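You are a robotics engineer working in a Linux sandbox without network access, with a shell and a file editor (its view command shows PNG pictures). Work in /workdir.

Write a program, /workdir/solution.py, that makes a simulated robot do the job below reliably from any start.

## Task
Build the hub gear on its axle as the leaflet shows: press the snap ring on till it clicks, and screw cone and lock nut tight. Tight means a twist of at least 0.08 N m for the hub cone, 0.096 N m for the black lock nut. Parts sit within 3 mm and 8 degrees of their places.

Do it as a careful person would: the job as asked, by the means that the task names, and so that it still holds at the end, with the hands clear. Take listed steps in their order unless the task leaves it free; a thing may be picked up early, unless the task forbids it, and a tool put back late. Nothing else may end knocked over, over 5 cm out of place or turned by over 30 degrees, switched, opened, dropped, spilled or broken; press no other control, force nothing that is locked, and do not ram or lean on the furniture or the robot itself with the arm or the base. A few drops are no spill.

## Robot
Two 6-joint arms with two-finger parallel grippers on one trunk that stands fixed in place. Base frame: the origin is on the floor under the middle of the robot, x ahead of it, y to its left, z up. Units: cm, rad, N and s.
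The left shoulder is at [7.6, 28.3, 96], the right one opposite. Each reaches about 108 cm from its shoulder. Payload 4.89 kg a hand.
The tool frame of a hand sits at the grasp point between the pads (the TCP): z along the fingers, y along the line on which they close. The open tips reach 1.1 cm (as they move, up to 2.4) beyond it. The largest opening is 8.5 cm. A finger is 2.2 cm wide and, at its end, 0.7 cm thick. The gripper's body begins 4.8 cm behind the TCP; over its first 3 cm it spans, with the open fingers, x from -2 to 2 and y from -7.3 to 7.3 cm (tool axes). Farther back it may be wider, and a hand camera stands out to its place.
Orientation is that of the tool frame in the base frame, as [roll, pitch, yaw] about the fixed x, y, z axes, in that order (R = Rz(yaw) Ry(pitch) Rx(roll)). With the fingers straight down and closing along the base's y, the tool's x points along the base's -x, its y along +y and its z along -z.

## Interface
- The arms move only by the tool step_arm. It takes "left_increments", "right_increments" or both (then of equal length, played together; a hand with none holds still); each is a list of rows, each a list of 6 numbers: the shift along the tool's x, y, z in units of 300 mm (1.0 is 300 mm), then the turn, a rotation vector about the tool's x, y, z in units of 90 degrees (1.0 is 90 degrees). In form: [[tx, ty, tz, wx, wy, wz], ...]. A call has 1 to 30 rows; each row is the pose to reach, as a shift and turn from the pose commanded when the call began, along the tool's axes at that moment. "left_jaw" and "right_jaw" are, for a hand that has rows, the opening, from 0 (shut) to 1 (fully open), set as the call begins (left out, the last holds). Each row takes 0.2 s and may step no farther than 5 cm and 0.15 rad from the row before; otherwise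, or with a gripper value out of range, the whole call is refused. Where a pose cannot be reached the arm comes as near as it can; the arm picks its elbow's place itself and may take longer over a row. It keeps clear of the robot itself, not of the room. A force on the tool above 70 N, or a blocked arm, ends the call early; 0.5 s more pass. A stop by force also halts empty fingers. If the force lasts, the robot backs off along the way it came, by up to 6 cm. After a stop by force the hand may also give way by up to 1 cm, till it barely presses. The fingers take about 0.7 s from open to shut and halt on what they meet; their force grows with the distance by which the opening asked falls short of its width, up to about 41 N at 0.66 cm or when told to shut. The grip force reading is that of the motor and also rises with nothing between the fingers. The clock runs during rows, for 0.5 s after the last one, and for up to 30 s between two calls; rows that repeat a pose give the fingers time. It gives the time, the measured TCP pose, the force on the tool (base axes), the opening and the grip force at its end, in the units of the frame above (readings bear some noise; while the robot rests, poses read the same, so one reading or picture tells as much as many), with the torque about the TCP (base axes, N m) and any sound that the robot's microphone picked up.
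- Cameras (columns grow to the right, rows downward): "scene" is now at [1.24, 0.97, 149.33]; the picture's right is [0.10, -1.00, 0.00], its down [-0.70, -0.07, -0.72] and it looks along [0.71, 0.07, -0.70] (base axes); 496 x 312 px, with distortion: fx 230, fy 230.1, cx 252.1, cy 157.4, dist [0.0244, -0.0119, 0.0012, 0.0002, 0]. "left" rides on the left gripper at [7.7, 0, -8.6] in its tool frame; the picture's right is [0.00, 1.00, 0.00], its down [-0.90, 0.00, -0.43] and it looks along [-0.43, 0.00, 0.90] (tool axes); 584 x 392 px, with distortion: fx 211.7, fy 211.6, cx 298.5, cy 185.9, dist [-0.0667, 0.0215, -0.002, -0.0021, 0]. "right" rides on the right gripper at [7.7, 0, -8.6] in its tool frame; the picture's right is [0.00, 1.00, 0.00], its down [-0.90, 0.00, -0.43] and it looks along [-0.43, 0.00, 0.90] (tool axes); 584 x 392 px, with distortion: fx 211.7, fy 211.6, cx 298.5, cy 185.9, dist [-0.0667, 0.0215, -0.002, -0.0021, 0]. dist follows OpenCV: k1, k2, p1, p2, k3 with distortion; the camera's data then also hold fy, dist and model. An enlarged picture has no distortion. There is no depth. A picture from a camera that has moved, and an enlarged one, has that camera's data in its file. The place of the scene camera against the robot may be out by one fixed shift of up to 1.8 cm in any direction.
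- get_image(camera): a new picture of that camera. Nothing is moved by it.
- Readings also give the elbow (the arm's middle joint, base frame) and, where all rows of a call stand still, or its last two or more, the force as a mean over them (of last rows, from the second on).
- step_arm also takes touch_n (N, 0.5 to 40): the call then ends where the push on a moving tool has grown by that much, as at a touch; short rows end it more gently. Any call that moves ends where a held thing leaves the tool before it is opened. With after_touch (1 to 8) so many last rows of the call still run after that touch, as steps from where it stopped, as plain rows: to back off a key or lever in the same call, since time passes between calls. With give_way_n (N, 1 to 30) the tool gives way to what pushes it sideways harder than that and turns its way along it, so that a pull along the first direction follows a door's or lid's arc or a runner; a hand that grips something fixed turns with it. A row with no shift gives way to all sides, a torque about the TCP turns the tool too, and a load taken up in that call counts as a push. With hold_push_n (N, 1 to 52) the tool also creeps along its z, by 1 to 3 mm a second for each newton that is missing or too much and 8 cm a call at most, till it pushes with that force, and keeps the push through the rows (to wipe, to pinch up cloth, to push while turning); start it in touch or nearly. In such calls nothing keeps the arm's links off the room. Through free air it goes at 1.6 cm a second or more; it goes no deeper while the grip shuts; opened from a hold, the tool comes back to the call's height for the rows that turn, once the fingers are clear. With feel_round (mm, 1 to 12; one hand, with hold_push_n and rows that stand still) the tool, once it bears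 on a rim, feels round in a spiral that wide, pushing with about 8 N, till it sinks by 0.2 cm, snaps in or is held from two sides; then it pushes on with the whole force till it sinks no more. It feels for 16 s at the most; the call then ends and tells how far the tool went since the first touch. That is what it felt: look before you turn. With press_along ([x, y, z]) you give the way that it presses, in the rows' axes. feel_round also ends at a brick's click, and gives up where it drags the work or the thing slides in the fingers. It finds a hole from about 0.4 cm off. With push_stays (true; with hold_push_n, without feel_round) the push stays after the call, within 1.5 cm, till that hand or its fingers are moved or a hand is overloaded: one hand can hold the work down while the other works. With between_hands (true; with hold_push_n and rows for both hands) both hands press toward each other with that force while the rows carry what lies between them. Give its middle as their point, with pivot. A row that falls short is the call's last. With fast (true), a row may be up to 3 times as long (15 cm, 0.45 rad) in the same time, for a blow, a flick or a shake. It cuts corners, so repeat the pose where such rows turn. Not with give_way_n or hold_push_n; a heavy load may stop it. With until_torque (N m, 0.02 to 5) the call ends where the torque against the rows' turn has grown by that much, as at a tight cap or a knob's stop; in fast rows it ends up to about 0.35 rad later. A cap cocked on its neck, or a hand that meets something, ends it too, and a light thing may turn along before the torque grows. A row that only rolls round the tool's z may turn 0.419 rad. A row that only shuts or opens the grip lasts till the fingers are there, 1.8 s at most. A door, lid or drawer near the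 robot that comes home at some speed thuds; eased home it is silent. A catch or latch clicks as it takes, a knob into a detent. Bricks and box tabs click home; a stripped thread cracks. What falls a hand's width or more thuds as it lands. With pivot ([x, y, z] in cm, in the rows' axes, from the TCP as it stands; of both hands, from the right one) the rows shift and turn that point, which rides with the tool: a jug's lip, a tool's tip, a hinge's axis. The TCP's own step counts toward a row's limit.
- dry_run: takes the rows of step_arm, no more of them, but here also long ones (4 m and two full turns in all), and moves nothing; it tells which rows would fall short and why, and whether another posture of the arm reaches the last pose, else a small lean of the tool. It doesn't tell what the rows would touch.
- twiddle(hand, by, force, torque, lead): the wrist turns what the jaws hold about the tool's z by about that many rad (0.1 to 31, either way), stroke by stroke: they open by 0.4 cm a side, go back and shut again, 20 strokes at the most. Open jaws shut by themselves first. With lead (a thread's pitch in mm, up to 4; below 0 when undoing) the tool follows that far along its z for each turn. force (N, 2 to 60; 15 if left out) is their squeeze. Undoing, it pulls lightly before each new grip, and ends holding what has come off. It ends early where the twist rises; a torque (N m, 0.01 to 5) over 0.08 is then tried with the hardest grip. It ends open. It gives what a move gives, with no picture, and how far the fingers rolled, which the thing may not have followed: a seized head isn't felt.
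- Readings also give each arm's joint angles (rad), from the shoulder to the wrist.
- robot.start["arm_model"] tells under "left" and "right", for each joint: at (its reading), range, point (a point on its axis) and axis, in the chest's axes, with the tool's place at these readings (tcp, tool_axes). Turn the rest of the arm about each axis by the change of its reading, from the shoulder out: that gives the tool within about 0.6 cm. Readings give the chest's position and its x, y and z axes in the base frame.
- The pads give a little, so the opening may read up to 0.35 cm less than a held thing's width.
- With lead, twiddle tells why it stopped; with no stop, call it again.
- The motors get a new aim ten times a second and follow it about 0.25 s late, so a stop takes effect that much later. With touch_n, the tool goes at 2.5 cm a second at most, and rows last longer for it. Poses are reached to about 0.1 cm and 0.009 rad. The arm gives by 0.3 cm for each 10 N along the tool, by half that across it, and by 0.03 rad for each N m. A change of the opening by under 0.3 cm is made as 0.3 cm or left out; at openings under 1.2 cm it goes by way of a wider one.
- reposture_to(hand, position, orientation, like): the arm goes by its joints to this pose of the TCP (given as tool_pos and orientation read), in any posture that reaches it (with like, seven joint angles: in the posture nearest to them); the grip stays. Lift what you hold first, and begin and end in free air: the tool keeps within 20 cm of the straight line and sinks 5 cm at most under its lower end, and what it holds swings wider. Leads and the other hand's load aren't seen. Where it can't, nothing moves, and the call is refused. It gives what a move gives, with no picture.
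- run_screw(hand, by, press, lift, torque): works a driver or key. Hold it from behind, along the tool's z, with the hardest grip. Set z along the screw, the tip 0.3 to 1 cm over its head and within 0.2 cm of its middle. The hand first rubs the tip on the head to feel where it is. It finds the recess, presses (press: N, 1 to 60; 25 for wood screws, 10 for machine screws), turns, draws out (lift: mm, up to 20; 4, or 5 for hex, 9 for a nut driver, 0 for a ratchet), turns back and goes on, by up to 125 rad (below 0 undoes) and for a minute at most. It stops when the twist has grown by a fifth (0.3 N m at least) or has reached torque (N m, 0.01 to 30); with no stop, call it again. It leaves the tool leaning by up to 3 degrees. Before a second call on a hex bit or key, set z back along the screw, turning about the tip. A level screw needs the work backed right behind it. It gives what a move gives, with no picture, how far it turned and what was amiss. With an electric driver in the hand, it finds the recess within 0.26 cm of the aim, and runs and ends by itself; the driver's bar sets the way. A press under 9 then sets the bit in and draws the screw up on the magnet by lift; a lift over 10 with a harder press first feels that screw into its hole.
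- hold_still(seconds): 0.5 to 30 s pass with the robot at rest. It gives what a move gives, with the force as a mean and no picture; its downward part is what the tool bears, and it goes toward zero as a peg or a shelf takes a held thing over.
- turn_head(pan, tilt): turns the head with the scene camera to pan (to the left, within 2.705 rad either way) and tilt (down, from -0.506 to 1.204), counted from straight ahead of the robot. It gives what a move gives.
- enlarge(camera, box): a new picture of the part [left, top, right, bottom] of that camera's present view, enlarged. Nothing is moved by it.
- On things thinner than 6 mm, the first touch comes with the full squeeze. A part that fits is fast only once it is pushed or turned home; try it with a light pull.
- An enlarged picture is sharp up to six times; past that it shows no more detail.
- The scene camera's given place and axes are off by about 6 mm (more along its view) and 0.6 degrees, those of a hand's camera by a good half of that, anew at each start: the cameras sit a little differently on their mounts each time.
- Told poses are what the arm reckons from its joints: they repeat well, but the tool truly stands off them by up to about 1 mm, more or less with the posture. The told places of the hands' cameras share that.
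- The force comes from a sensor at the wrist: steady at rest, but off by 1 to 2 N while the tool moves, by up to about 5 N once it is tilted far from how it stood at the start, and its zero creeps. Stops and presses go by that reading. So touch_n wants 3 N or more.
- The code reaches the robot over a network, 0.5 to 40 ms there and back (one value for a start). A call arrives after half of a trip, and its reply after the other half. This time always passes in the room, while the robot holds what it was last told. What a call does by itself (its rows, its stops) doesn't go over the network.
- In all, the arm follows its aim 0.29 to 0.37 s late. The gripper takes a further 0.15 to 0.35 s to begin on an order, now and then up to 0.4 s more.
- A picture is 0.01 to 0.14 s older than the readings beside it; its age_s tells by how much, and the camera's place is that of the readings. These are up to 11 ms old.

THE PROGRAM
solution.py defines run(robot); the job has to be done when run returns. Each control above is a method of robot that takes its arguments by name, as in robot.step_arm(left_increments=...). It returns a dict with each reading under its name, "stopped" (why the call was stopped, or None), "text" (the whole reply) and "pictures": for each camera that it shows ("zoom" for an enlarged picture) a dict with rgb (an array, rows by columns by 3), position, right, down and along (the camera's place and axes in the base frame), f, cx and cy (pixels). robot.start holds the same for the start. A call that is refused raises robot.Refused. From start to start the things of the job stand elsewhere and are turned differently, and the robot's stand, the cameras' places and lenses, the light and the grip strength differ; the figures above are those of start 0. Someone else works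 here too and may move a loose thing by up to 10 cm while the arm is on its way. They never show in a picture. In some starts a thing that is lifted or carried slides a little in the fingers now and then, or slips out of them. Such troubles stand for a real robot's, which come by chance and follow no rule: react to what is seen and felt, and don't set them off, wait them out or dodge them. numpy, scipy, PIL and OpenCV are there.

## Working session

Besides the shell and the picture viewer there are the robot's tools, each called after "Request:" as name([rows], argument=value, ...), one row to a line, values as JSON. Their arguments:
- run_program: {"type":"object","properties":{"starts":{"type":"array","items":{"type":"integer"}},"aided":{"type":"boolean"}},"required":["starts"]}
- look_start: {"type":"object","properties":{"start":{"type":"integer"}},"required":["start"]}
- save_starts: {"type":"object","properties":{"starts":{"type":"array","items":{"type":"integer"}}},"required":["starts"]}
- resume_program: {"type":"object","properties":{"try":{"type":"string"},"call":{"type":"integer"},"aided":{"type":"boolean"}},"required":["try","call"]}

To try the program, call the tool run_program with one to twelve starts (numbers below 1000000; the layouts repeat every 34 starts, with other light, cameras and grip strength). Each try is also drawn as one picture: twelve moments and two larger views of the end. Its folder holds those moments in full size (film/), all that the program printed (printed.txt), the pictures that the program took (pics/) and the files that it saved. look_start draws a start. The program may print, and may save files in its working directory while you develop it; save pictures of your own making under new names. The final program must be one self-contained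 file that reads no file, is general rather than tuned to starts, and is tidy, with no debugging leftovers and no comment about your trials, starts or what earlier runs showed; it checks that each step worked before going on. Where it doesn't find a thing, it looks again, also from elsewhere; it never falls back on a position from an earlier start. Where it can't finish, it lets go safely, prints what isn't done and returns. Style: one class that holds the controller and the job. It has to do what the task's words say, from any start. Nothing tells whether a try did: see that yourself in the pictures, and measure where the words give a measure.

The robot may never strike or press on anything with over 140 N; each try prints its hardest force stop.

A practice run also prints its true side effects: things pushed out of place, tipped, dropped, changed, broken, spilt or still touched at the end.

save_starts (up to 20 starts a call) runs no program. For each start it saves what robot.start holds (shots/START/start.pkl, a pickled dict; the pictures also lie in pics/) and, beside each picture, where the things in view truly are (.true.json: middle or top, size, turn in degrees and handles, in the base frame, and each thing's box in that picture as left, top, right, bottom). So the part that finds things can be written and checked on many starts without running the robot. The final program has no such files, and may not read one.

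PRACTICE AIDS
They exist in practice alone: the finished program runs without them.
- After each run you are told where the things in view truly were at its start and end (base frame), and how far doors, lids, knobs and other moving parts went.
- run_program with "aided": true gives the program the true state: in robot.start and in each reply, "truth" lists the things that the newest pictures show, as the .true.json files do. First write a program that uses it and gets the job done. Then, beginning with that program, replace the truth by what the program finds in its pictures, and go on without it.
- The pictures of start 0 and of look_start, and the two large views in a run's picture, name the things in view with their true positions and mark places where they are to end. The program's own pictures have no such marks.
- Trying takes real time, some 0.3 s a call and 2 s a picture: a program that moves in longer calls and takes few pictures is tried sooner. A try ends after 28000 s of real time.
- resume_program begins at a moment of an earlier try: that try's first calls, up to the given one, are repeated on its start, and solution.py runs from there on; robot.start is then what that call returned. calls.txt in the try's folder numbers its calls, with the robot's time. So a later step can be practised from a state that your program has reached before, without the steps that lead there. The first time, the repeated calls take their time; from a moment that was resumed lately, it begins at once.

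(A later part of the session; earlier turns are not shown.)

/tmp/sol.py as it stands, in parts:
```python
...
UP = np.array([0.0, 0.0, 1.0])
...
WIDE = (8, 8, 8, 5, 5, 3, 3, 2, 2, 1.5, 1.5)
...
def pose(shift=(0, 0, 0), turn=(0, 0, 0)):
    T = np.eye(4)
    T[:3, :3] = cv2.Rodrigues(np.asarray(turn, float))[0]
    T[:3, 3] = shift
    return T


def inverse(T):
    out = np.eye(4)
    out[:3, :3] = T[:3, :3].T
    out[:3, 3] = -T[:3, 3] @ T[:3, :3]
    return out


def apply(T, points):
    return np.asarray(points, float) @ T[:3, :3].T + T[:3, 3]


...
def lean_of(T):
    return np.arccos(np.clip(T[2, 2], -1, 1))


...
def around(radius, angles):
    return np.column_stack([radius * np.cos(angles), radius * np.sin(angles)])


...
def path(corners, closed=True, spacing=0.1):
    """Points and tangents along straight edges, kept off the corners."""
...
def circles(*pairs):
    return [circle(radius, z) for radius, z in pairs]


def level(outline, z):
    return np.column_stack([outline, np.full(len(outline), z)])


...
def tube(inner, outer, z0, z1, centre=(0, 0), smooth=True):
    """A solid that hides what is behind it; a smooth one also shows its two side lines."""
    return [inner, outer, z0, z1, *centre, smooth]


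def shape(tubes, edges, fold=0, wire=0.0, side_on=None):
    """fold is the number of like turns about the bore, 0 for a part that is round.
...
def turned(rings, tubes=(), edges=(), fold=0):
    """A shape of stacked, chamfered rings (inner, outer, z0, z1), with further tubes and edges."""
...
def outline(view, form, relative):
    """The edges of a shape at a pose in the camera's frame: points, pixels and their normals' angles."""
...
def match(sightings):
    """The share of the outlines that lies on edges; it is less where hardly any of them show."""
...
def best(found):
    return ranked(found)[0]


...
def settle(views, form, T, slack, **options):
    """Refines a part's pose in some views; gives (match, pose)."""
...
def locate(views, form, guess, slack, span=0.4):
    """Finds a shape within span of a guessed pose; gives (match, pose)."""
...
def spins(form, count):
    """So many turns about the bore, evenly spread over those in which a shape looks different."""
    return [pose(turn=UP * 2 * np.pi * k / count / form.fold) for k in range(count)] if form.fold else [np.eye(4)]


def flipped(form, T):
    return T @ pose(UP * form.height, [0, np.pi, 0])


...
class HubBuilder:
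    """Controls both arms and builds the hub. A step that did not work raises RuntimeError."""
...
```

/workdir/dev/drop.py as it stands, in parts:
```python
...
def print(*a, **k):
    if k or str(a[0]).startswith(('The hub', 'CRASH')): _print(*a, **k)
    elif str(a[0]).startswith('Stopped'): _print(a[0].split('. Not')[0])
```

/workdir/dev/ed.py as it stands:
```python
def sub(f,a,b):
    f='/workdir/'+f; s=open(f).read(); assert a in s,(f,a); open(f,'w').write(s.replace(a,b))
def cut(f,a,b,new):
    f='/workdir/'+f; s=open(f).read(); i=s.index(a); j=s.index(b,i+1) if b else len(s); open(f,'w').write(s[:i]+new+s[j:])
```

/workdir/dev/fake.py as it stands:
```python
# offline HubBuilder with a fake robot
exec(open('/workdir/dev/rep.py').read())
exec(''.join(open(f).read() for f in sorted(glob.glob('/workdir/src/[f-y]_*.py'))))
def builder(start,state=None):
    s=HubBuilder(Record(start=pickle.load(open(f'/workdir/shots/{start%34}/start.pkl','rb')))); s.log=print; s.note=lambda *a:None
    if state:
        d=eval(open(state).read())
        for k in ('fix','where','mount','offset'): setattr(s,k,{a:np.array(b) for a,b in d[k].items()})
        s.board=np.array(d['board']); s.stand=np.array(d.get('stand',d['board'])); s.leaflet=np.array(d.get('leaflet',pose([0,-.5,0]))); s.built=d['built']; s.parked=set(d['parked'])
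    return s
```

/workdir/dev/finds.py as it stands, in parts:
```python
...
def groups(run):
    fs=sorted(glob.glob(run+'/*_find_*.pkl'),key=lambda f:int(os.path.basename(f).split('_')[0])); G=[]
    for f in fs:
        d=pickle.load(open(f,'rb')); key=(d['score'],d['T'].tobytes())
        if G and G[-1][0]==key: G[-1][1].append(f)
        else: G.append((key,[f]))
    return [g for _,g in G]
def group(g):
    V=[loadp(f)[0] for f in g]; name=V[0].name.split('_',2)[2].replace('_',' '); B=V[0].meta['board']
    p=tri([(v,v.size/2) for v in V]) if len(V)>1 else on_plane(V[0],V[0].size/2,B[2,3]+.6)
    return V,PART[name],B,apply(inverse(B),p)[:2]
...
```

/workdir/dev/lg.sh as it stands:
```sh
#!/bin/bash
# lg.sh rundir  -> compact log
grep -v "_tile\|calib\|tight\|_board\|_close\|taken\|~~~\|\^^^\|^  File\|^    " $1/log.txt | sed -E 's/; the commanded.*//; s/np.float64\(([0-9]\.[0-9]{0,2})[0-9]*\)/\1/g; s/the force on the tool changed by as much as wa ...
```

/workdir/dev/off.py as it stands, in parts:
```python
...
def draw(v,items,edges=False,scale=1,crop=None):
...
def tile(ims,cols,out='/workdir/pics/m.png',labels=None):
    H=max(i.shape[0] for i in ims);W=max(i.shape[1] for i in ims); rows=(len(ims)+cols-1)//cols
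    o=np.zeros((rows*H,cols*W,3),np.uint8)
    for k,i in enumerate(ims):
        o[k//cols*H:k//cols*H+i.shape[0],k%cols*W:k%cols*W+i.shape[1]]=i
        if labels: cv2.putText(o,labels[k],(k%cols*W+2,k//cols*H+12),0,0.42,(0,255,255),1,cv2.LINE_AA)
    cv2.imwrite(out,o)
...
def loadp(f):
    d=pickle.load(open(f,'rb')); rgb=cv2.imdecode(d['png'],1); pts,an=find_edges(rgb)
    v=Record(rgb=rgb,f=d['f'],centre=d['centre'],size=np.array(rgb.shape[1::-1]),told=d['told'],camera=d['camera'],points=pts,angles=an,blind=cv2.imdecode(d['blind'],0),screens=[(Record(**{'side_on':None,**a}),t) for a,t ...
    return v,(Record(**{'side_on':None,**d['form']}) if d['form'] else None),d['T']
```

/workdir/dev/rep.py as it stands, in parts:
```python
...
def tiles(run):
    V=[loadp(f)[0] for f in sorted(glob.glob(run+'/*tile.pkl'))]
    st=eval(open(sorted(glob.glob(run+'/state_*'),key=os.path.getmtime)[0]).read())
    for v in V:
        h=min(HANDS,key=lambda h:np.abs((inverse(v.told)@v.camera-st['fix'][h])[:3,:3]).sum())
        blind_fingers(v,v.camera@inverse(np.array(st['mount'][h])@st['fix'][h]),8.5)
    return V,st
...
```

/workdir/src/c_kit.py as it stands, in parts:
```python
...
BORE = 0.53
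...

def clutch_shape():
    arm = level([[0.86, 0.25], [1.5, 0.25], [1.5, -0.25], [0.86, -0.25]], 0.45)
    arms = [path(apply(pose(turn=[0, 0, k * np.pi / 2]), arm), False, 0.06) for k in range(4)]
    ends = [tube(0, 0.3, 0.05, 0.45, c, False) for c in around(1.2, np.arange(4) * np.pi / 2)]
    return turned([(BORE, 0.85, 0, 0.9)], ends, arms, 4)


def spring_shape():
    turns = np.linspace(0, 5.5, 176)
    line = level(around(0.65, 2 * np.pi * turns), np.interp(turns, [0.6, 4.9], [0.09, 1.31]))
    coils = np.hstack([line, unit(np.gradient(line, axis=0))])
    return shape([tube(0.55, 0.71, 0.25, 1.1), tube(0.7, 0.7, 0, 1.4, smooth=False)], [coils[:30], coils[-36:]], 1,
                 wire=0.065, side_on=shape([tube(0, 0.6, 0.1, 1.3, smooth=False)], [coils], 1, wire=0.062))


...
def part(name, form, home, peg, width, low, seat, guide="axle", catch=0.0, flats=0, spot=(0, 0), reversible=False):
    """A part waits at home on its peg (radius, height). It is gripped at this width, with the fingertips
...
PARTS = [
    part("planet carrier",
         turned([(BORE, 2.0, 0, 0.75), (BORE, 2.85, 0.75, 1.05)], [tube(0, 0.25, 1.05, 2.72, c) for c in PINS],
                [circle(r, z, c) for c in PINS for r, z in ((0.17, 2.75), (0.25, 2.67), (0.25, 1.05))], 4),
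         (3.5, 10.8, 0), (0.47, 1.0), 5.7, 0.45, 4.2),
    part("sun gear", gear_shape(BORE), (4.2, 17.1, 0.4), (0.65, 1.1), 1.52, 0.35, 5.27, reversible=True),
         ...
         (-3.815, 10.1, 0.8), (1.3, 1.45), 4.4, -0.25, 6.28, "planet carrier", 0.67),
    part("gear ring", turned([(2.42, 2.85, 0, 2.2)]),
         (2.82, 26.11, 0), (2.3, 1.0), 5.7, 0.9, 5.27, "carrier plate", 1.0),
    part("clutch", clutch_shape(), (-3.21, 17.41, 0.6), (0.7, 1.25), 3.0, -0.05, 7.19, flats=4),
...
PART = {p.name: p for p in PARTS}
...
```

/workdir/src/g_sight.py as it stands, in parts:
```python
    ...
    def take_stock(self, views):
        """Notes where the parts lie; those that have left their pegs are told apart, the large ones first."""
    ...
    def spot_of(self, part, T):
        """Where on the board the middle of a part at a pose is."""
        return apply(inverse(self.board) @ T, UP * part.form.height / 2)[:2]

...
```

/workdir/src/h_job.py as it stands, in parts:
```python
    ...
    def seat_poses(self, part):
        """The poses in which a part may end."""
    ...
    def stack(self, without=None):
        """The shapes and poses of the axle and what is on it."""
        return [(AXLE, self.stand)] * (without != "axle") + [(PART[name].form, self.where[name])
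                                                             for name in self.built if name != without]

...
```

View /workdir/pics/m.png

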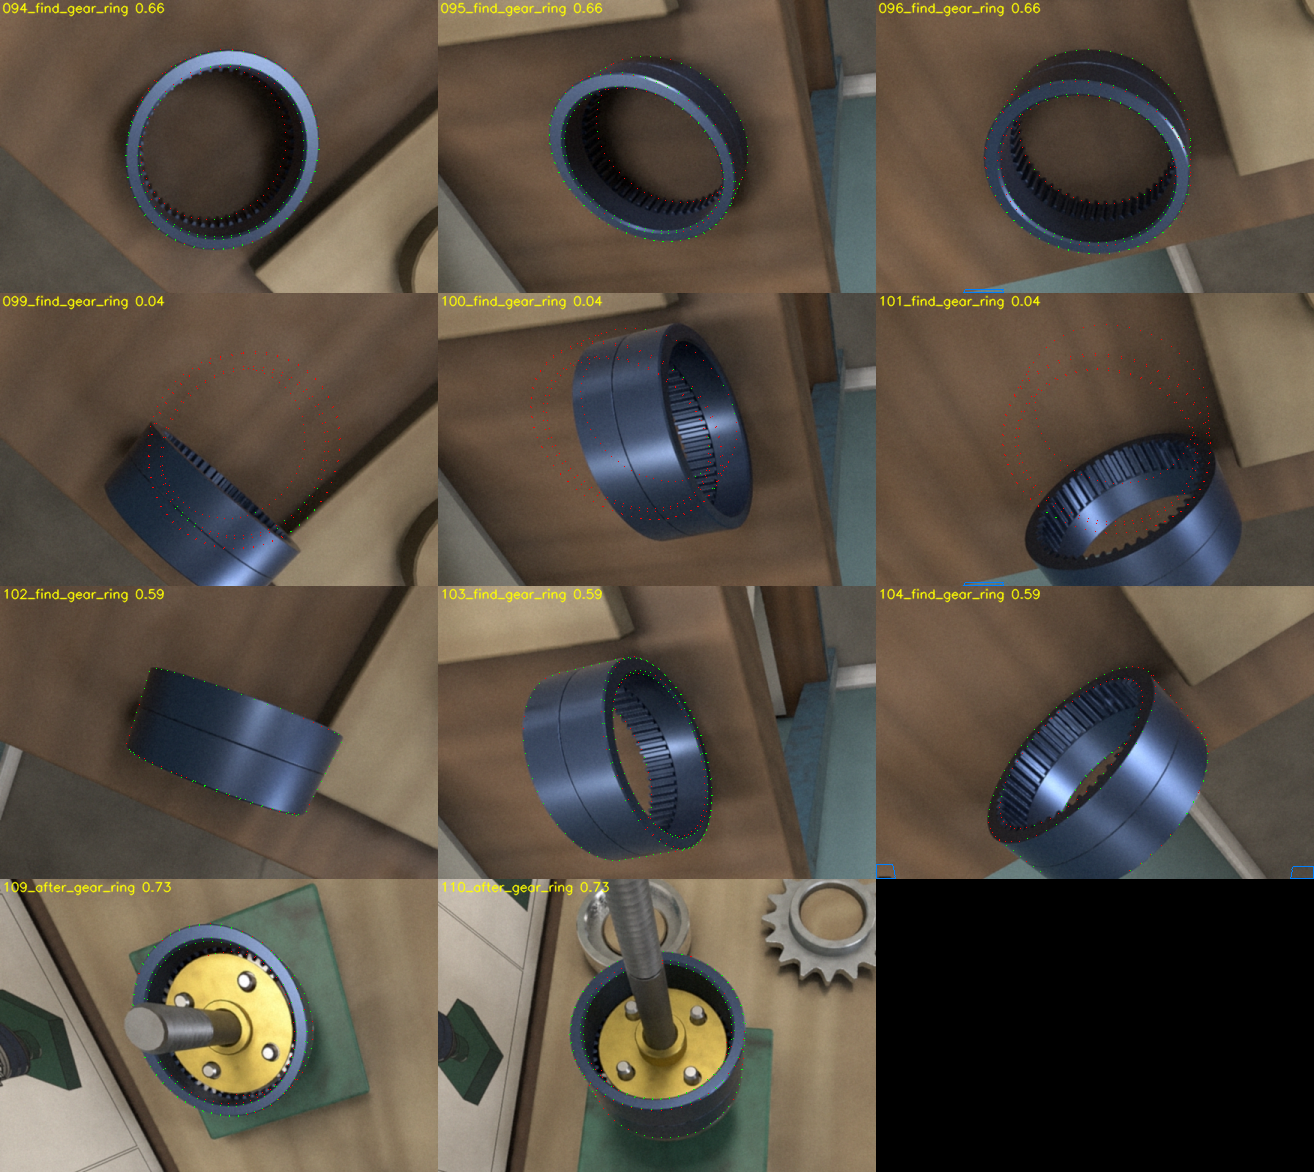

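```bash
cd /workdir; for d in runs/022_*; do echo $d; grep -h GRIP $d/log.txt | sed -E 's/^\[[^]]*\] GRIP //' | grep -E "^\(-0.45" ; done | cut -c1-90 | head -60; dev/lg.sh runs/023_start44 | sed -n '/STATE lock washer/,$p' | grep -E "pinch|down" | head -8;  dev/lg.sh runs/023_start51 | sed -n '/STATE lock washer/,$p' | grep -E "pinch|PLAN|stopped" | head -20
```

```text
runs/022_start10
(-0.45,) -0.7 -0.05 12N | z0.02 o-0.04 21N 14N => 0N no
(-0.45,) -0.35 -0.03 6N | z0.00 o-0.04 16N 9N => 0N no
(-0.45,) -0.13 -0.04 2N | z0.22 o-0.63 0N 1N => 0N no
(-0.45,) -0.7 -0.03 15N | z0.04 o-0.11 19N 15N => 20N OK
(-0.45,) -0.35 -0.05 7N | z0.00 o-0.11 21N 9N => 20N OK
(-0.45,) -0.13 -0.03 3N | z0.03 o-0.11 19N 6N => 20N OK
(-0.45,) -0.7 -0.04 15N | z0.04 o-0.11 20N 17N => 0N no
(-0.45,) -0.35 -0.02 7N | z0.22 o-2.00 2N 8N => 0N no
(-0.45,) -0.13 -0.04 4N | z0.01 o-0.11 18N 5N => 17N OK
runs/022_start12
(-0.45,) -0.7 -0.04 13N | z0.00 o-0.11 18N 15N => 17N OK
(-0.45,) -0.35 -0.06 6N | z-0.01 o-0.11 18N 6N => 18N OK
(-0.45,) -0.13 -0.07 1N | z0.00 o-0.11 17N 3N => 17N OK
(-0.45,) -0.7 -0.06 12N | z-0.01 o-0.05 20N 15N => 0N no
(-0.45,) -0.35 -0.04 6N | z0.18 o-0.68 1N 11N => 0N no
(-0.45,) -0.13 -0.07 2N | z0.20 o-0.68 0N 6N => 0N no
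(-0.45,) -0.7 -0.06 13N | z-0.02 o-0.05 19N 15N => 0N no
(-0.45,) -0.35 -0.06 7N | z0.17 o-0.68 2N 10N => 1N no
(-0.45,) -0.13 -0.06 2N | z0.18 o-0.35 0N 0N => 1N no
runs/022_start4
(-0.45,) -0.7 -0.02 14N | z0.02 o-0.04 17N 15N => 0N no
(-0.45,) -0.35 -0.05 7N | z0.02 o-0.04 18N 9N => 0N no
(-0.45,) -0.13 -0.05 3N | z0.20 o-0.76 1N 9N => 0N no
(-0.45,) -0.7 -0.03 15N | z0.03 o-0.12 17N 16N => 16N OK
(-0.45,) -0.35 -0.04 6N | z0.03 o-0.16 16N 9N => 0N no
(-0.45,) -0.13 -0.05 2N | z0.00 o-0.12 17N 4N => 17N OK
(-0.45,) -0.7 -0.05 13N | z0.01 o-0.60 5N 17N => 0N no
(-0.45,) -0.35 -0.06 7N | z0.01 o-0.44 1N 8N => 0N no
(-0.45,) -0.13 -0.05 1N | z0.02 o-0.56 0N 3N => 0N no
runs/022_start6
(-0.45,) -0.7 -0.01 14N | z0.06 o-0.04 22N 15N => 1N no
(-0.45,) -0.35 0.02 8N | z0.27 o-0.37 0N 2N => 0N no
(-0.45,) -0.13 0.02 4N | z0.28 o-0.56 0N 1N => 0N no
(-0.45,) -0.7 0.01 14N | z0.05 o-0.12 17N 14N => 17N OK
(-0.45,) -0.35 0.03 7N | z0.08 o-0.12 17N 8N => 16N OK
(-0.45,) -0.13 0.01 3N | z0.06 o-0.16 18N 5N => 17N OK
(-0.45,) -0.7 0.03 14N | z0.08 o-0.08 17N 15N => 1N no
(-0.45,) -0.35 0.01 7N | z0.06 o-0.12 16N 8N => 16N OK
(-0.45,) -0.13 0.00 3N | z0.07 o-0.12 17N 5N => 17N OK
runs/022_start7
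(-0.45,) -0.7 -0.06 13N | z0.02 o-0.03 20N 14N => 0N no
(-0.45,) -0.35 -0.04 6N | z0.13 o0.45 1N 0N => 0N no
(-0.45,) -0.13 -0.04 3N | z0.18 o-0.37 2N 6N => 1N no
(-0.45,) -0.7 -0.08 13N | z0.02 o-0.15 17N 14N => 1N no
(-0.45,) -0.35 -0.06 6N | z0.18 o-0.37 0N -0N => 0N no
(-0.45,) -0.13 -0.05 2N | z0.18 o-0.49 1N 7N => 0N no
(-0.45,) -0.7 -0.07 15N | z0.00 o-0.03 16N 15N => 0N no
(-0.45,) -0.35 -0.07 6N | z-0.02 o-0.13 19N 6N => 20N OK
(-0.45,) -0.13 -0.06 1N | z0.00 o-0.13 20N 3N => 20N OK
686 down [0.03 0.00 -0.03] [0.6 -0.2 0.5] False
687 pinch 1.95 22.2 [0.4 -0.1 3. ]
724 down [-0.02 0.02 -0.06] [0.7 0. 0.4] True
726 pinch 1.52 0.4 [-0.1 0.5 6.9]
745 down [-0.06 -0.00 0.00] [0.5 0. 0.6] True
747 pinch 1.52 0.4 [-0.3 2.3 9.2]
766 down [-0.01 -0.04 0.02] [0.4 -0.2 0.5] True
768 pinch 1.36 0.1 [1.2 0.6 7.8]
774 PLAN lock washer left lean 0 cost 0.3 gap 0.39 drop 0.0 spare 4.8
780 pinch 1.94 29.3 [0.2 -0.9 0.1]
796 PLAN lock washer right lean 45 cost 2.9 gap 0.28 drop 0.0 spare 5.5
801 pinch 1.58 0.1 [-0.1 1.8 1.1]
827 PLAN lock washer right lean 0 cost 2.2 gap 0.08 drop 0.0 spare 2.4
833 pinch 1.87 18.9 [-2.5 1.7 5. ]
834 >> step_arm ['stopped in row 7 (right hand): the held thing left the tool
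842 PLAN lock washer right lean 0 cost 2.4 gap 0.07 drop 0.0 spare 2.4
848 pinch 1.55 0.2 [-1.9 1.2 8.7]
856 PLAN lock washer right lean 0 cost 2.8 gap -0.01 drop 0.0 spare 2.8
862 pinch 1.58 0.5 [-1.2 1.6 7.8]
870 PLAN lock washer right lean 0 cost 3.1 gap 0.09 drop 0.0 spare 2.8
877 pinch 1.4 1.0 [-2. 1.1 8.1]
885 PLAN lock washer right lean 0 cost 4.4 gap 0.03 drop 0.0 spare 2.1
892 >> step_arm ['stopped in row 1 (right hand): the held thing left the tool
892 pinch 1.4 0.1 [0.1 3. 4. ]
900 PLAN lock washer right lean 0 cost 4.0 gap -0.01 drop 0.0 spare 2.4
904 >> step_arm ["stopped in row 8 (right hand): touch
912 PLAN lock washer right lean 0 cost 4.6 gap 0.08 drop 0.0 spare 2.4
918 pinch 1.51 0.1 [-1.7 1.2 8.7]
```

```bash
cd /workdir; python3 - <<'E'
exec(open('dev/ed.py').read())
cut('src/c_kit.py','def clutch_shape','def spring_shape','''def clutch_shape():
    arm = [[0.86, 0.25], [1.5, 0.25], [1.5, -0.25], [0.86, -0.25]]
    arms = [path(apply(pose(turn=[0, 0, k * np.pi / 2]), level(arm, z)), False, 0.06)
            for k in range(4) for z in (0.02, 0.45)]
    ends = [tube(0, 0.3, 0, 0.47, c, False) for r in (0.95, 1.25) for c in around(r, np.arange(4) * np.pi / 2)]
    return turned([(BORE, 0.85, 0, 0.9)], ends, arms, 4)


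def gear_ring_shape():
    """The teeth in its lower half leave no smooth inner edge below."""
    return shape([tube(2.42, 2.85, 0, 2.2)], circles((2.81, 2.2), (2.85, 2.16), (2.84, 0.02), (2.49, 2.2), (2.42, 2.13)))


''')
sub('src/c_kit.py','''part("gear ring", turned([(2.42, 2.85, 0, 2.2)]),
         (2.82,''','''part("gear ring", gear_ring_shape(), (2.82,''')
E
cat dev/finds.py dev/findtest.py dev/rep.py | cut -c1-260
```

```text
# finds.py [filter] -> re-run recognise on saved find groups
exec(open('/workdir/dev/fake.py').read())
def groups(run):
    fs=sorted(glob.glob(run+'/*_find_*.pkl'),key=lambda f:int(os.path.basename(f).split('_')[0])); G=[]
    for f in fs:
        d=pickle.load(open(f,'rb')); key=(d['score'],d['T'].tobytes())
        if G and G[-1][0]==key: G[-1][1].append(f)
        else: G.append((key,[f]))
    return [g for _,g in G]
def group(g):
    V=[loadp(f)[0] for f in g]; name=V[0].name.split('_',2)[2].replace('_',' '); B=V[0].meta['board']
    p=tri([(v,v.size/2) for v in V]) if len(V)>1 else on_plane(V[0],V[0].size/2,B[2,3]+.6)
    return V,PART[name],B,apply(inverse(B),p)[:2]
def true_of(V,part,B,spot):
    c=[t for t in (V[-1].meta['truth'] or []) if t['name']==part.name.rstrip(' 1234')]
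    if not c: return None
    t=min(c,key=lambda t:np.linalg.norm(apply(inverse(B),t['centre'])[:2]-spot)); return apply(inverse(B),t['centre']),t['tilt']
if __name__=='__main__':
  for run in sorted(glob.glob('runs/021_start*')):
    for g in groups(run):
        V,part,B,spot=group(g); tr=true_of(V,part,B,spot); T0=V[0].meta['T']
        m=apply(inverse(B)@T0,UP*part.form.height/2)
        print(run[9:],V[0].name,len(V),'%.2f'%V[0].meta['score'],'lean %.0f'%np.degrees(lean_of(T0)),tr and 'off-spot %.1f err %.2f z %.1f tilt %s'%(np.linalg.norm(tr[0][:2]-spot),np.linalg.norm((tr[0]-m)[:2]),tr[0][2],tr[1]))
# findtest.py out [regex]  -> recognise on saved groups, lists the bad ones
__name__='x'
exec(open('/workdir/dev/finds.py').read())
from multiprocessing import Pool
cv2.setNumThreads(1)
def one(g):
    V,part,B,spot=group(g); tr=true_of(V,part,B,spot); t0=time.time()
    off=np.linalg.norm(tr[0][:2]-spot) if tr else -1
    sc,T=recognise(V,B,part.form,spot); m=apply(inverse(B)@T,UP*part.form.height/2); lean=np.degrees(lean_of(T))
    r=dict(n=g[0][14:-4].replace('_find',''),old=V[0].meta['score'],sc=sc,off=off,lean=lean,t=time.time()-t0,T=T,err=0,dz=0,dl=0,moved=np.linalg.norm(m-apply(inverse(B)@V[0].meta['T'],UP*part.form.height/2)))
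    if tr: r.update(err=np.linalg.norm((tr[0]-m)[:2]),dz=m[2]-tr[0][2],dl=min(abs(lean-tr[1]),abs(180-lean-tr[1]) if part.reversible else 999))
    return r
import __main__; __main__.one=one; one.__module__='__main__'
G=[g for run in sorted(glob.glob('runs/02[1-9]_start*')) for g in groups(run) if re.search(sys.argv[2] if len(sys.argv)>2 else '',g[0])]
R=Pool(2).map(one,G,1); pickle.dump(R,open(sys.argv[1],'wb'))
print(len(R),'mean t',np.mean([r['t'] for r in R]),'max',max(r['t'] for r in R))
for r in R:
    pos=0<=r['off']<1.9; good=r['err']<.3 and abs(r['dz'])<.3 and r['dl']<6
    if len(R)<25 or (pos and (not good or r['sc']<.45 or r['sc']<r['old']-.06)) or (r['off']>=1.9 and r['sc']>.25 and not good) or (r['off']<0 and abs(r['sc']-r['old'])>.06):
        print('%-28s old %.2f new %.2f off %.1f err %.2f dz %.2f lean %.0f dl %.0f'%tuple(r[k] for k in ('n','old','sc','off','err','dz','lean','dl')))
exec(open('/workdir/dev/off.py').read())
import re
def replies(run):
    out=[]
    for blk in open(run+'/replies.txt').read().split('## ')[1:]:
        L=blk.strip().split('\n'); n,c,a=L[0].split(' ',2); d=dict(n=int(n),control=c,args=eval(a),other=[])
        for l in L[1:]:
            k,_,v=l.partition(': ')
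            try: d[k]=eval(v)
            except Exception: d['other'].append(l)
        out.append(d)
    return out
def tool(d,h): return pose(d[h+'_tool_pos'],Rotation.from_euler('xyz',d[h+'_orientation']).as_rotvec())
def tb(k):
    tr=json.load(open(glob.glob(f'/workdir/shots/{k}/pics/*scene.true.json')[0])); tr=tr if isinstance(tr,list) else tr['things']
    A=[];Q=[]
    for p in LANDMARKS:
        c=[t for t in tr if t['name']==p.name]
        if c: A.append(p.home[:2,3]);Q.append(c[0]['centre'][:2])
    A=np.array(A);Q=np.array(Q);a=A-A.mean(0);b=Q-Q.mean(0);th=np.arctan2((a[:,0]*b[:,1]-a[:,1]*b[:,0]).sum(),(a*b).sum())
    return pose([*Q.mean(0),75.2],UP*th)@pose([*-A.mean(0),0])

def tiles(run):
    V=[loadp(f)[0] for f in sorted(glob.glob(run+'/*tile.pkl'))]
    st=eval(open(sorted(glob.glob(run+'/state_*'),key=os.path.getmtime)[0]).read())
    for v in V:
        h=min(HANDS,key=lambda h:np.abs((inverse(v.told)@v.camera-st['fix'][h])[:3,:3]).sum())
        blind_fingers(v,v.camera@inverse(np.array(st['mount'][h])@st['fix'][h]),8.5)
    return V,st
def truths(k):
    th={}
    for f in glob.glob(f'/workdir/shots/{k%34}/pics/*.true.json'):
        for t in json.load(open(f))['things']: th[t['name']]=t
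    return th
```

```bash
cd /workdir; timeout 570 python3 dev/findtest.py /tmp/o.pkl "02[13].*find_(clutch|gear_ring)\.pkl"
```

```text
58 mean t 2.0647784307085235 max 4.457295894622803
9/095_gear_ring              old 0.19 new 0.22 off 1.6 err 0.41 dz 0.57 lean 20 dl 1
50/099_clutch                old 0.53 new 0.50 off 0.1 err 0.10 dz 0.06 lean 0 dl 180
```

```bash
cd /workdir; cat > dev/t.py <<'E'
__name__='x'
exec(open('/workdir/dev/finds.py').read())
ims=[];lab=[]
for run,n in (('runs/023_start50','099'),('runs/023_start34','102')):
    g=[g for g in groups(run) if n+'_find' in g[0]][0]
    V,part,B,spot=group(g); T=V[0].meta['T']; f=part.form
    for S in (T,flipped(f,T)):
        sc,S=settle(V,f,S,[1,1,.1,0,0,.3],reaches=WIDE); print(sc,(inverse(B)@S)[:3,3],[len(outline(v,f,inverse(v.camera)@S)[0]) for v in V])
    for v in V: ims.append(draw(v,[(f,S)],crop=400)); lab.append('%.2f'%sc)
tile(ims,3,labels=lab)
E
python3 dev/t.py
```

```text
0.5054517321108813 [1.777 9.655 0.003] [296, 309, 305]
0.5699770066734239 [1.768 9.651 0.907] [248, 259, 260]
0.48661011353564565 [1.412 8.264 0.01 ] [294, 308, 305]
0.5580042575760955 [1.413 8.27  0.901] [244, 259, 263]
```

View /workdir/pics/m.png

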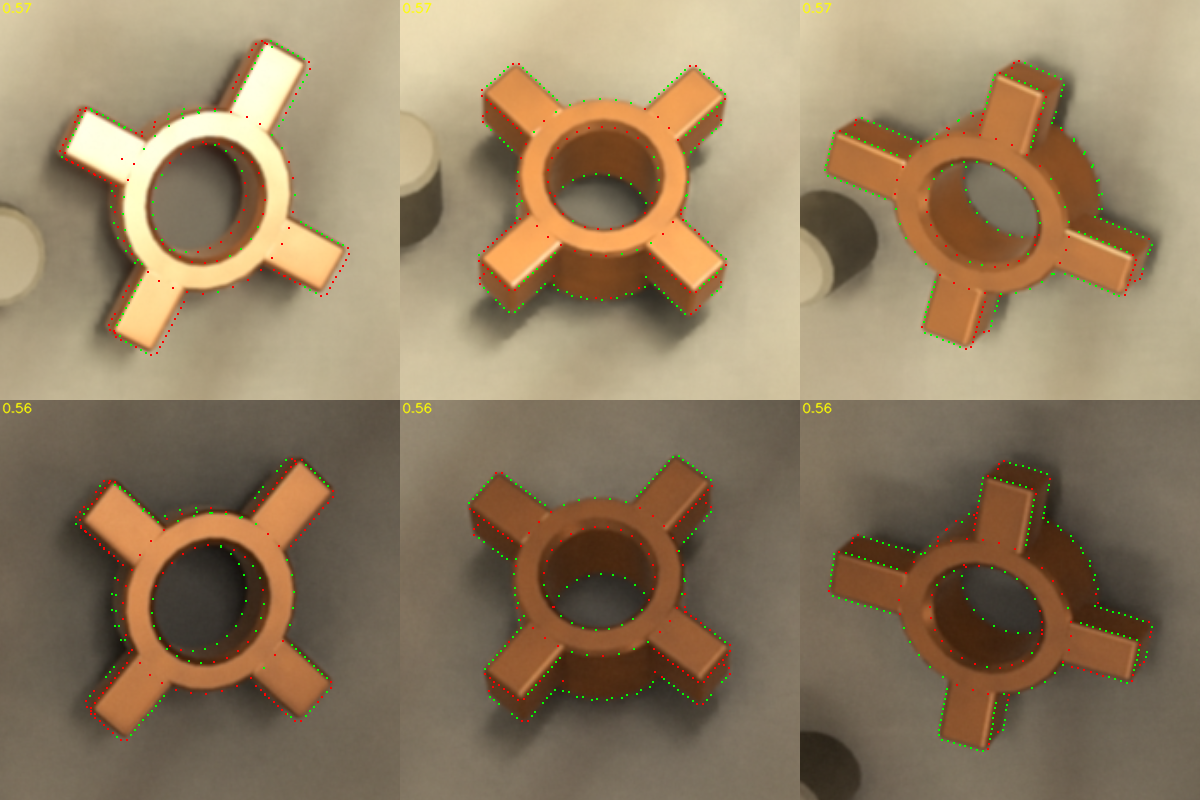

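```bash
cd /workdir; python3 - <<'E'
exec(open('dev/ed.py').read())
cut('src/c_kit.py','def clutch_shape','def gear_ring_shape','''def clutch_shape():
    faces = [level([[0.86, y], [x, y], [x, -y], [0.86, -y]], z) for x, y, z in ((1.49, 0.24, 0.07), (1.5, 0.25, 0.45))]
    arms = [path(apply(pose(turn=UP * k * np.pi / 2), face), False, 0.06) for k in range(4) for face in faces]
    ends = [tube(0, 0.3, 0.04, 0.47, c, False) for r in (0.95, 1.25) for c in around(r, np.arange(4) * np.pi / 2)]
    return turned([(BORE, 0.85, 0, 0.9)], ends, arms + circles((0.6, 0), (0.81, 0)), 4)


''')
E
python3 dev/t.py; timeout 570 python3 dev/findtest.py /tmp/o.pkl "02[13].*find_(clutch)\.pkl"; cat dev/held.py dev/stat.py | cut -c1-250
```

```text
0.5006415835699788 [1.772 9.654 0.007] [292, 295, 292]
0.5852643457162867 [1.778 9.654 0.919] [309, 320, 321]
0.49177770407161964 [1.413 8.264 0.009] [291, 296, 292]
0.5882288140955467 [1.418 8.263 0.919] [309, 320, 325]
17 mean t 3.3833415087531593 max 4.237350225448608
11/115_clutch                old 0.31 new 0.63 off 0.1 err 0.04 dz 0.04 lean 0 dl 0
11/118_clutch                old 0.35 new 0.58 off 0.1 err 0.01 dz 0.02 lean 0 dl 0
11/123_clutch                old 0.32 new 0.68 off 0.7 err 0.05 dz 0.02 lean 0 dl 0
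11/126_clutch                old 0.63 new 0.68 off 0.2 err 0.05 dz -0.02 lean 0 dl 0
14/094_clutch                old 0.02 new 0.03 off 5.7 err 6.96 dz -0.64 lean 0 dl 0
14/097_clutch                old 0.30 new 0.59 off 0.2 err 0.09 dz -0.03 lean 0 dl 0
14/100_clutch                old 0.13 new 0.06 off 21.6 err 20.44 dz 4.02 lean 0 dl 0
14/103_clutch                old 0.35 new 0.63 off 0.1 err 0.08 dz 0.03 lean 0 dl 0
14/108_clutch                old 0.61 new 0.59 off 0.1 err 0.05 dz 0.01 lean 0 dl 0
15/096_clutch                old 0.04 new 0.01 off 6.8 err 5.36 dz 2.24 lean 0 dl 0
15/099_clutch                old 0.59 new 0.60 off 0.2 err 0.17 dz 0.07 lean 0 dl 0
34/099_clutch                old 0.00 new 0.11 off 10.2 err 10.38 dz -0.21 lean 0 dl 180
34/102_clutch                old 0.52 new 0.60 off 0.1 err 0.03 dz 0.12 lean 180 dl 0
46/113_clutch                old 0.63 new 0.62 off 0.1 err 0.09 dz -0.00 lean 0 dl 0
50/096_clutch                old 0.00 new 0.14 off 9.3 err 9.44 dz -0.24 lean 0 dl 180
50/099_clutch                old 0.53 new 0.60 off 0.1 err 0.10 dz 0.08 lean 180 dl 0
51/097_clutch                old 0.62 new 0.61 off 0.1 err 0.13 dz 0.09 lean 0 dl 0
exec(open('/workdir/dev/rep.py').read())
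def cases(pat):
    for log in sorted(glob.glob(pat+'/log.txt')):
        last=None
        for l in open(log):
            m=re.match(r'\[.*?\] (\d+_held_\S+) \S+ \[(.*?)\] \[(.*?)\](.*)',l)
            if ' grip ' in l: last=None
            if not m: continue
            v,form,T=loadp(os.path.dirname(log)+'/'+m[1]+'.pkl'); name=m[1][9:].replace('_',' ')
            d=np.array(m[2].split(),float); r=np.radians(np.array(m[3].split(),float))
            if last is None: last=placed(inverse(pose(turn=r))@T,T[:3,3]-d)
            yield log.split('/')[1],m[1],PART[name],v,last,m[4]
if __name__=='__main__':
  for run,n,p,view,guess,tr in cases(sys.argv[1]):
    form=p.form; yaw=0.1*bool(form.fold)
    a=locate([view],form,guess,[0.3,0.3,0.3,0,0,yaw],0.4)
    a2=locate([view],form,guess,[0.005,0.3,0.01,0,0,yaw],0.4)
    b=best(locate([view], form, nudge(guess, [0, 0, z, 0, tip, 0], form.height / 2), [0.3, 0.3, 0.2, 0.03, 0.1,yaw], 0.6) for z, tip in product((-0.3, 0, 0.3), (-0.3, -0.15, 0, 0.15, 0.3)))
    def fixd(T):
        mid=apply(T,UP*form.height/2); ray=unit(mid-view.camera[:3,3]); off=mid-apply(guess,UP*form.height/2)
        w=ray/np.array([.06,.06,.12])**2
        return (shifted(T,-ray*(w@off)/(w@ray+(p.width/.7)**2))-guess)[:3,3]
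    print(run[:3]+run[9:],n[:3],n[9:15],'%.2f'%a[0],(a[1]-guess)[:3,3].round(2),fixd(a[1]).round(2),'| %.2f'%b[0],fixd(b[1]).round(2),np.degrees(turn_of(b[1]@inverse(guess)))[:2].round(0),tr[-9:],flush=True)
import re,sys,glob,collections,numpy as np
S=collections.defaultdict(lambda:collections.defaultdict(list))
for d in sys.argv[1:]:
    k=d.split('start')[1].strip('/'); part=None
    for l in open(d+'/log.txt'):
        m=re.match(r'\[\d+ \d+s (\d+)r\] (.*)',l)
        if not m: continue
        t=m[2].strip()
        if t.startswith('STATE'): part=t[6:]; part=re.sub(r' \d','',part); S[part]['n'].append(k)
        x=re.match(r'\d+_(find|pre|held|guide|after|stuck)\S* (\S+)',t)
        if x and part: S[part][x[1]].append((float(x[2]),k))
        if t.startswith('pushed'): S[part]['pushed'].append((0,k))
for p,s in S.items():
    print('%-14s n%d'%(p,len(s['n'])),*['%s %.2f(%s)/%.2f'%(a,*min(s[a]),np.median([v for v,_ in s[a]])) for a in ('find','pre','held','guide','after') if s[a]],*['%s:%s'%(a,','.join(k for _,k in s[a])) for a in ('pushed','stuck') if s[a]])
```

```bash
cd /workdir; python3 dev/stat.py runs/023_*; cat > dev/t.py <<'E'
exec(open('/workdir/dev/fake.py').read())
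import collections
for name in ('clutch','gear ring'):
  for kind in ('pre','held','guide','after'):
    r=[]
    for f in glob.glob('runs/02[13]_*/*_%s_%s.pkl'%(kind,name.replace(' ','_'))):
        v,old,T=loadp(f); r.append([match([(v,fm,inverse(v.camera)@T)]) for fm in (old,PART[name].form)])
    if r: r=np.array(r); r=r[r[:,0]>.35]; print(name,kind,np.percentile(r,[0,10,50],axis=0).T.round(2).tolist())
# absent scores
R=collections.defaultdict(list)
for run in sorted(glob.glob('runs/023_*')+glob.glob('runs/018_*')):
    states={len(d['built']):d for d in (eval(open(f).read()) for f in sorted(glob.glob(run+'/state_*'),key=os.path.getmtime,reverse=True))}
    for k,part in enumerate(PARTS[1:],1):
        fs=sorted(glob.glob(run+'/*_after_%s.pkl'%PARTS[k-1].name.replace(' ','_')))[-2:]
        if k not in states or len(fs)<2: continue
        d=states[k]; s=HubBuilder.__new__(HubBuilder); s.stand=np.array(d['stand']); s.where={a:np.array(b) for a,b in d['where'].items()}; s.built=d['built']
        V=[loadp(f)[0] for f in fs]; form=part.form
        for v in V: v.screens=s.stack(part.name)
        seat=s.seat_poses(part)[0]
        R[part.name].append(best(locate(V,form,seat@spin,[0.2,0.2,0.1,0,0,0.2*bool(form.fold)]) for spin in spins(form,3))[0])
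for n,r in R.items(): print(n,len(r),np.sort(r)[-3:].round(2))
E
timeout 570 python3 dev/t.py
```

```text
planet carrier n12 find 0.55(51)/0.60 pre 0.48(40)/0.51 held 0.48(40)/0.56 guide 0.65(51)/0.77 after 0.51(46)/0.56
sun gear       n12 find 0.63(40)/0.63 pre 0.75(52)/0.80 held 0.64(40)/0.72 guide 0.57(51)/0.80 after 0.63(53)/0.69
planet gear    n48 find 0.00(46)/0.65 pre 0.69(40)/0.88 held 0.67(36)/0.84 guide 0.47(36)/0.56 after 0.48(36)/0.77 pushed:44,44,46,48
carrier plate  n12 find 0.00(52)/0.66 pre 0.62(36)/0.67 held 0.53(52)/0.63 guide 0.42(34)/0.48 after 0.22(52)/0.68 pushed:40,46,48
gear ring      n12 find 0.00(34)/0.66 pre 0.65(42)/0.75 held 0.63(46)/0.74 guide 0.58(36)/0.64 after 0.73(46)/0.76
clutch         n12 find 0.00(34)/0.53 pre 0.58(34)/0.76 held 0.64(50)/0.85 guide 0.61(36)/0.78 after 0.14(34)/0.62
clutch spring  n12 find 0.00(45)/0.36 pre 0.30(40)/0.62 held 0.22(34)/0.48 guide 0.64(51)/0.75 after 0.16(45)/0.44 pushed:42
spring collar  n12 find 0.00(34)/0.60 pre 0.69(36)/0.76 held 0.49(36)/0.72 guide 0.68(42)/0.73 after 0.24(40)/0.60 pushed:42,53
ball ring      n12 find 0.00(40)/0.58 pre 0.49(52)/0.58 held 0.43(34)/0.58 guide 0.69(52)/0.77 after 0.19(40)/0.60
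ball cage      n11 find 0.00(34)/0.52 pre 0.55(34)/0.71 held 0.47(34)/0.64 guide 0.51(52)/0.62 after 0.16(51)/0.55
driver         n11 find 0.00(34)/0.70 pre 0.42(40)/0.73 held 0.54(40)/0.79 guide 0.40(52)/0.63 after 0.69(52)/0.76
hub sprocket   n11 find 0.74(36)/0.75 pre 0.70(40)/0.78 held 0.68(36)/0.76 guide 0.71(52)/0.83 after 0.74(44)/0.79
snap ring      n11 find 0.00(51)/0.52 pre 0.25(51)/0.90 held 0.84(34)/0.92 guide 0.63(52)/0.78 after 0.33(51)/0.84 pushed:40
hub cone       n10 find 0.00(36)/0.59 pre 0.30(44)/0.68 held 0.56(44)/0.74 guide 0.56(34)/0.67 after 0.20(53)/0.72 pushed:34,36,40,42,44,46,48,50,52,53
lock washer    n11 find 0.00(36)/0.77 pre 0.62(44)/0.79 held 0.70(40)/0.81 guide 0.66(52)/0.74 after 0.54(40)/0.69
lock nut       n8 find 0.00(34)/0.18 pre 0.66(34)/0.82 held 0.63(34)/0.76 guide 0.56(34)/0.72 after 0.12(53)/0.68 pushed:34,40,42,46,48,50,52
clutch pre [[0.43, 0.62, 0.76], [0.45, 0.57, 0.73]]
clutch held [[0.64, 0.77, 0.85], [0.59, 0.72, 0.79]]
clutch after [[0.45, 0.51, 0.62], [0.42, 0.49, 0.6]]
gear ring pre [[0.64, 0.68, 0.76], [0.69, 0.78, 0.84]]
gear ring held [[0.63, 0.67, 0.75], [0.73, 0.77, 0.86]]
gear ring guide [[0.69, 0.74, 0.79], [0.73, 0.77, 0.81]]
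gear ring after [[0.68, 0.73, 0.79], [0.71, 0.74, 0.81]]
sun gear 22 [0.11 0.11 0.11]
planet gear 1 22 [0.11 0.11 0.14]
planet gear 2 22 [0.1  0.11 0.13]
planet gear 3 22 [0.11 0.11 0.12]
planet gear 4 22 [0.1  0.11 0.13]
carrier plate 22 [0.19 0.2  0.21]
gear ring 21 [0.16 0.16 0.21]
clutch 21 [0.18 0.19 0.2 ]
clutch spring 21 [0.23 0.24 0.26]
spring collar 20 [0.29 0.29 0.31]
ball ring 20 [0.17 0.18 0.18]
ball cage 20 [0.23 0.24 0.25]
driver 20 [0.25 0.25 0.25]
hub sprocket 20 [0.15 0.15 0.16]
snap ring 20 [0.43 0.43 0.51]
hub cone 19 [0.26 0.26 0.28]
lock washer 19 [0.23 0.24 0.24]
lock nut 17 [0.18 0.19 0.2 ]
```

```bash
cd /workdir; cat > dev/t.py <<'E'
exec(open('/workdir/dev/fake.py').read())
import collections
R=collections.defaultdict(list)
for run in sorted(glob.glob('runs/02[13]_*')+glob.glob('runs/018_*')):
    states={len(d['built']):d for d in (eval(open(f).read()) for f in sorted(glob.glob(run+'/state_*'),key=os.path.getmtime,reverse=True))}
    for k,part in enumerate(PARTS):
        fs=sorted(glob.glob(run+'/*_after_%s.pkl'%part.name.replace(' ','_')))[-2:]
        if min(k+1,18) not in states or len(fs)<2: continue
        L=[loadp(f) for f in fs]
        R[part.name.rstrip('1234 ')].append((round(float(match([(v,part.form,inverse(v.camera)@T) for v,_,T in L])),2),run[6:8]+'_'+run[14:]))
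for n,r in R.items(): print(n,len(r),sorted(r)[:4],np.median([a for a,_ in r]))
E
timeout 570 python3 dev/t.py
```

```text
planet carrier 33 [(0.51, '23_46'), (0.54, '21_11'), (0.54, '23_45'), (0.54, '23_50')] 0.56
sun gear 33 [(0.56, '18_12'), (0.56, '21_1'), (0.62, '18_0'), (0.62, '21_13')] 0.7
planet gear 132 [(0.47, '18_14'), (0.48, '23_36'), (0.51, '18_14'), (0.52, '18_16')] 0.78
carrier plate 31 [(0.61, '23_50'), (0.62, '18_0'), (0.65, '23_40'), (0.66, '21_6')] 0.68
gear ring 31 [(0.6, '18_0'), (0.74, '23_36'), (0.75, '23_46'), (0.76, '18_2')] 0.82
clutch 31 [(0.45, '23_34'), (0.46, '23_50'), (0.53, '18_8'), (0.53, '23_42')] 0.6
clutch spring 29 [(0.38, '21_5'), (0.44, '18_17'), (0.44, '23_51'), (0.47, '18_16')] 0.54
spring collar 28 [(0.54, '21_5'), (0.55, '18_17'), (0.56, '23_53'), (0.58, '23_34')] 0.655
ball ring 28 [(0.55, '23_52'), (0.56, '18_12'), (0.56, '23_36'), (0.58, '23_50')] 0.66
ball cage 27 [(0.44, '23_48'), (0.46, '18_19'), (0.47, '23_44'), (0.48, '18_16')] 0.55
driver 27 [(0.31, '21_9'), (0.69, '23_52'), (0.72, '23_34'), (0.73, '18_6')] 0.78
hub sprocket 25 [(0.74, '23_44'), (0.75, '23_36'), (0.75, '23_40'), (0.76, '18_0')] 0.8
snap ring 24 [(0.69, '23_52'), (0.74, '21_5'), (0.75, '18_19'), (0.76, '21_4')] 0.87
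hub cone 23 [(0.56, '23_34'), (0.57, '18_12'), (0.58, '23_40'), (0.61, '18_0')] 0.71
lock washer 21 [(0.53, '18_12'), (0.54, '23_40'), (0.55, '23_42'), (0.65, '23_52')] 0.74
lock nut 21 [(0.14, '23_53'), (0.54, '18_12'), (0.54, '23_52'), (0.62, '18_8')] 0.71
```

```bash
cd /workdir; cat dev/stock.py; cat > dev/stock2.py <<'E'
# re-run take_stock on saved tiles and compare with the run's own first state
exec(open('/workdir/dev/fake.py').read())
from multiprocessing import Pool
cv2.setNumThreads(1)
def one(run):
    V,st=tiles(run); f=sorted(glob.glob(run+'/state_*'),key=os.path.getmtime)[0]
    s=builder(int(run.split('start')[1]),f); old=dict(s.where); L=[]; s.log=lambda *a:L.append(a); s.where={}
    s.take_stock(V)
    return run[5:]+' '+' '.join('%s %.2f%s'%(a[1].split()[0][:4],a[2],'' if a[1] in old and a[1] in s.where and np.linalg.norm(s.spot_of(PART[a[1]],old[a[1]])-s.spot_of(PART[a[1]],s.where[a[1]]))<.3 and abs(lean_of(old[a[1]])-lean_of(s.where[a[1]]))<.2 else ' DIFF') for a in L)
for l in Pool(2).map(one,sys.argv[1:],1): print(l)
E
timeout 570 python3 dev/stock2.py runs/023_* runs/021_start{1,3,4,5,7,9,13,15}
```

```text
exec(open('/workdir/dev/fake.py').read())
for run in sys.argv[1:]:
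    k=int(run.split('start')[1]); V,st=tiles(run); s=builder(k,sorted(glob.glob(run+'/state_*'),key=os.path.getmtime)[0]); o=[]; t=truths(k); t0=time.time()
    def log(_,name,score,x):
        e=''
        if x is not False and name in t: e=np.linalg.norm((apply(s.where[name],UP*PART[name].form.height/2)-t[name]['centre'])[:2]); e='' if e<.6 else ' ERR%.1f'%e
        o.append('%s %.2f'%(name.split()[-1][:4],score)+(' NONE' if x is False else ' t%.0f'%x[1]+(' '+str(x[0][:2].round(1)) if name=='hub cone' else ''))+e)
    s.log=log; s.take_stock(V); print(k,' | '.join(o),'%.0fs'%(time.time()-t0),flush=True)
    st['where']={a:b.tolist() for a,b in s.where.items()}; open(f'data/state{k}.txt','w').write(repr(st))
```

```bash
cd /workdir; sed -i 's/^for l in Pool.*/for r in sys.argv[1:]: print(one(r),flush=True)/' dev/stock2.py; time timeout 200 python3 dev/stock2.py runs/023_start34; free -m
```

```text
023_start34 plan 0.66 gear 0.78 ball 0.61 driv 0.65 hub 0.66 clut 0.81
               total        used        free      shared  buff/cache   available
Mem:            3984         371        3316          13         545        3613
Swap:              0           0           0
real	1m4.001s
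user	1m22.829s
sys	0m0.594s
```

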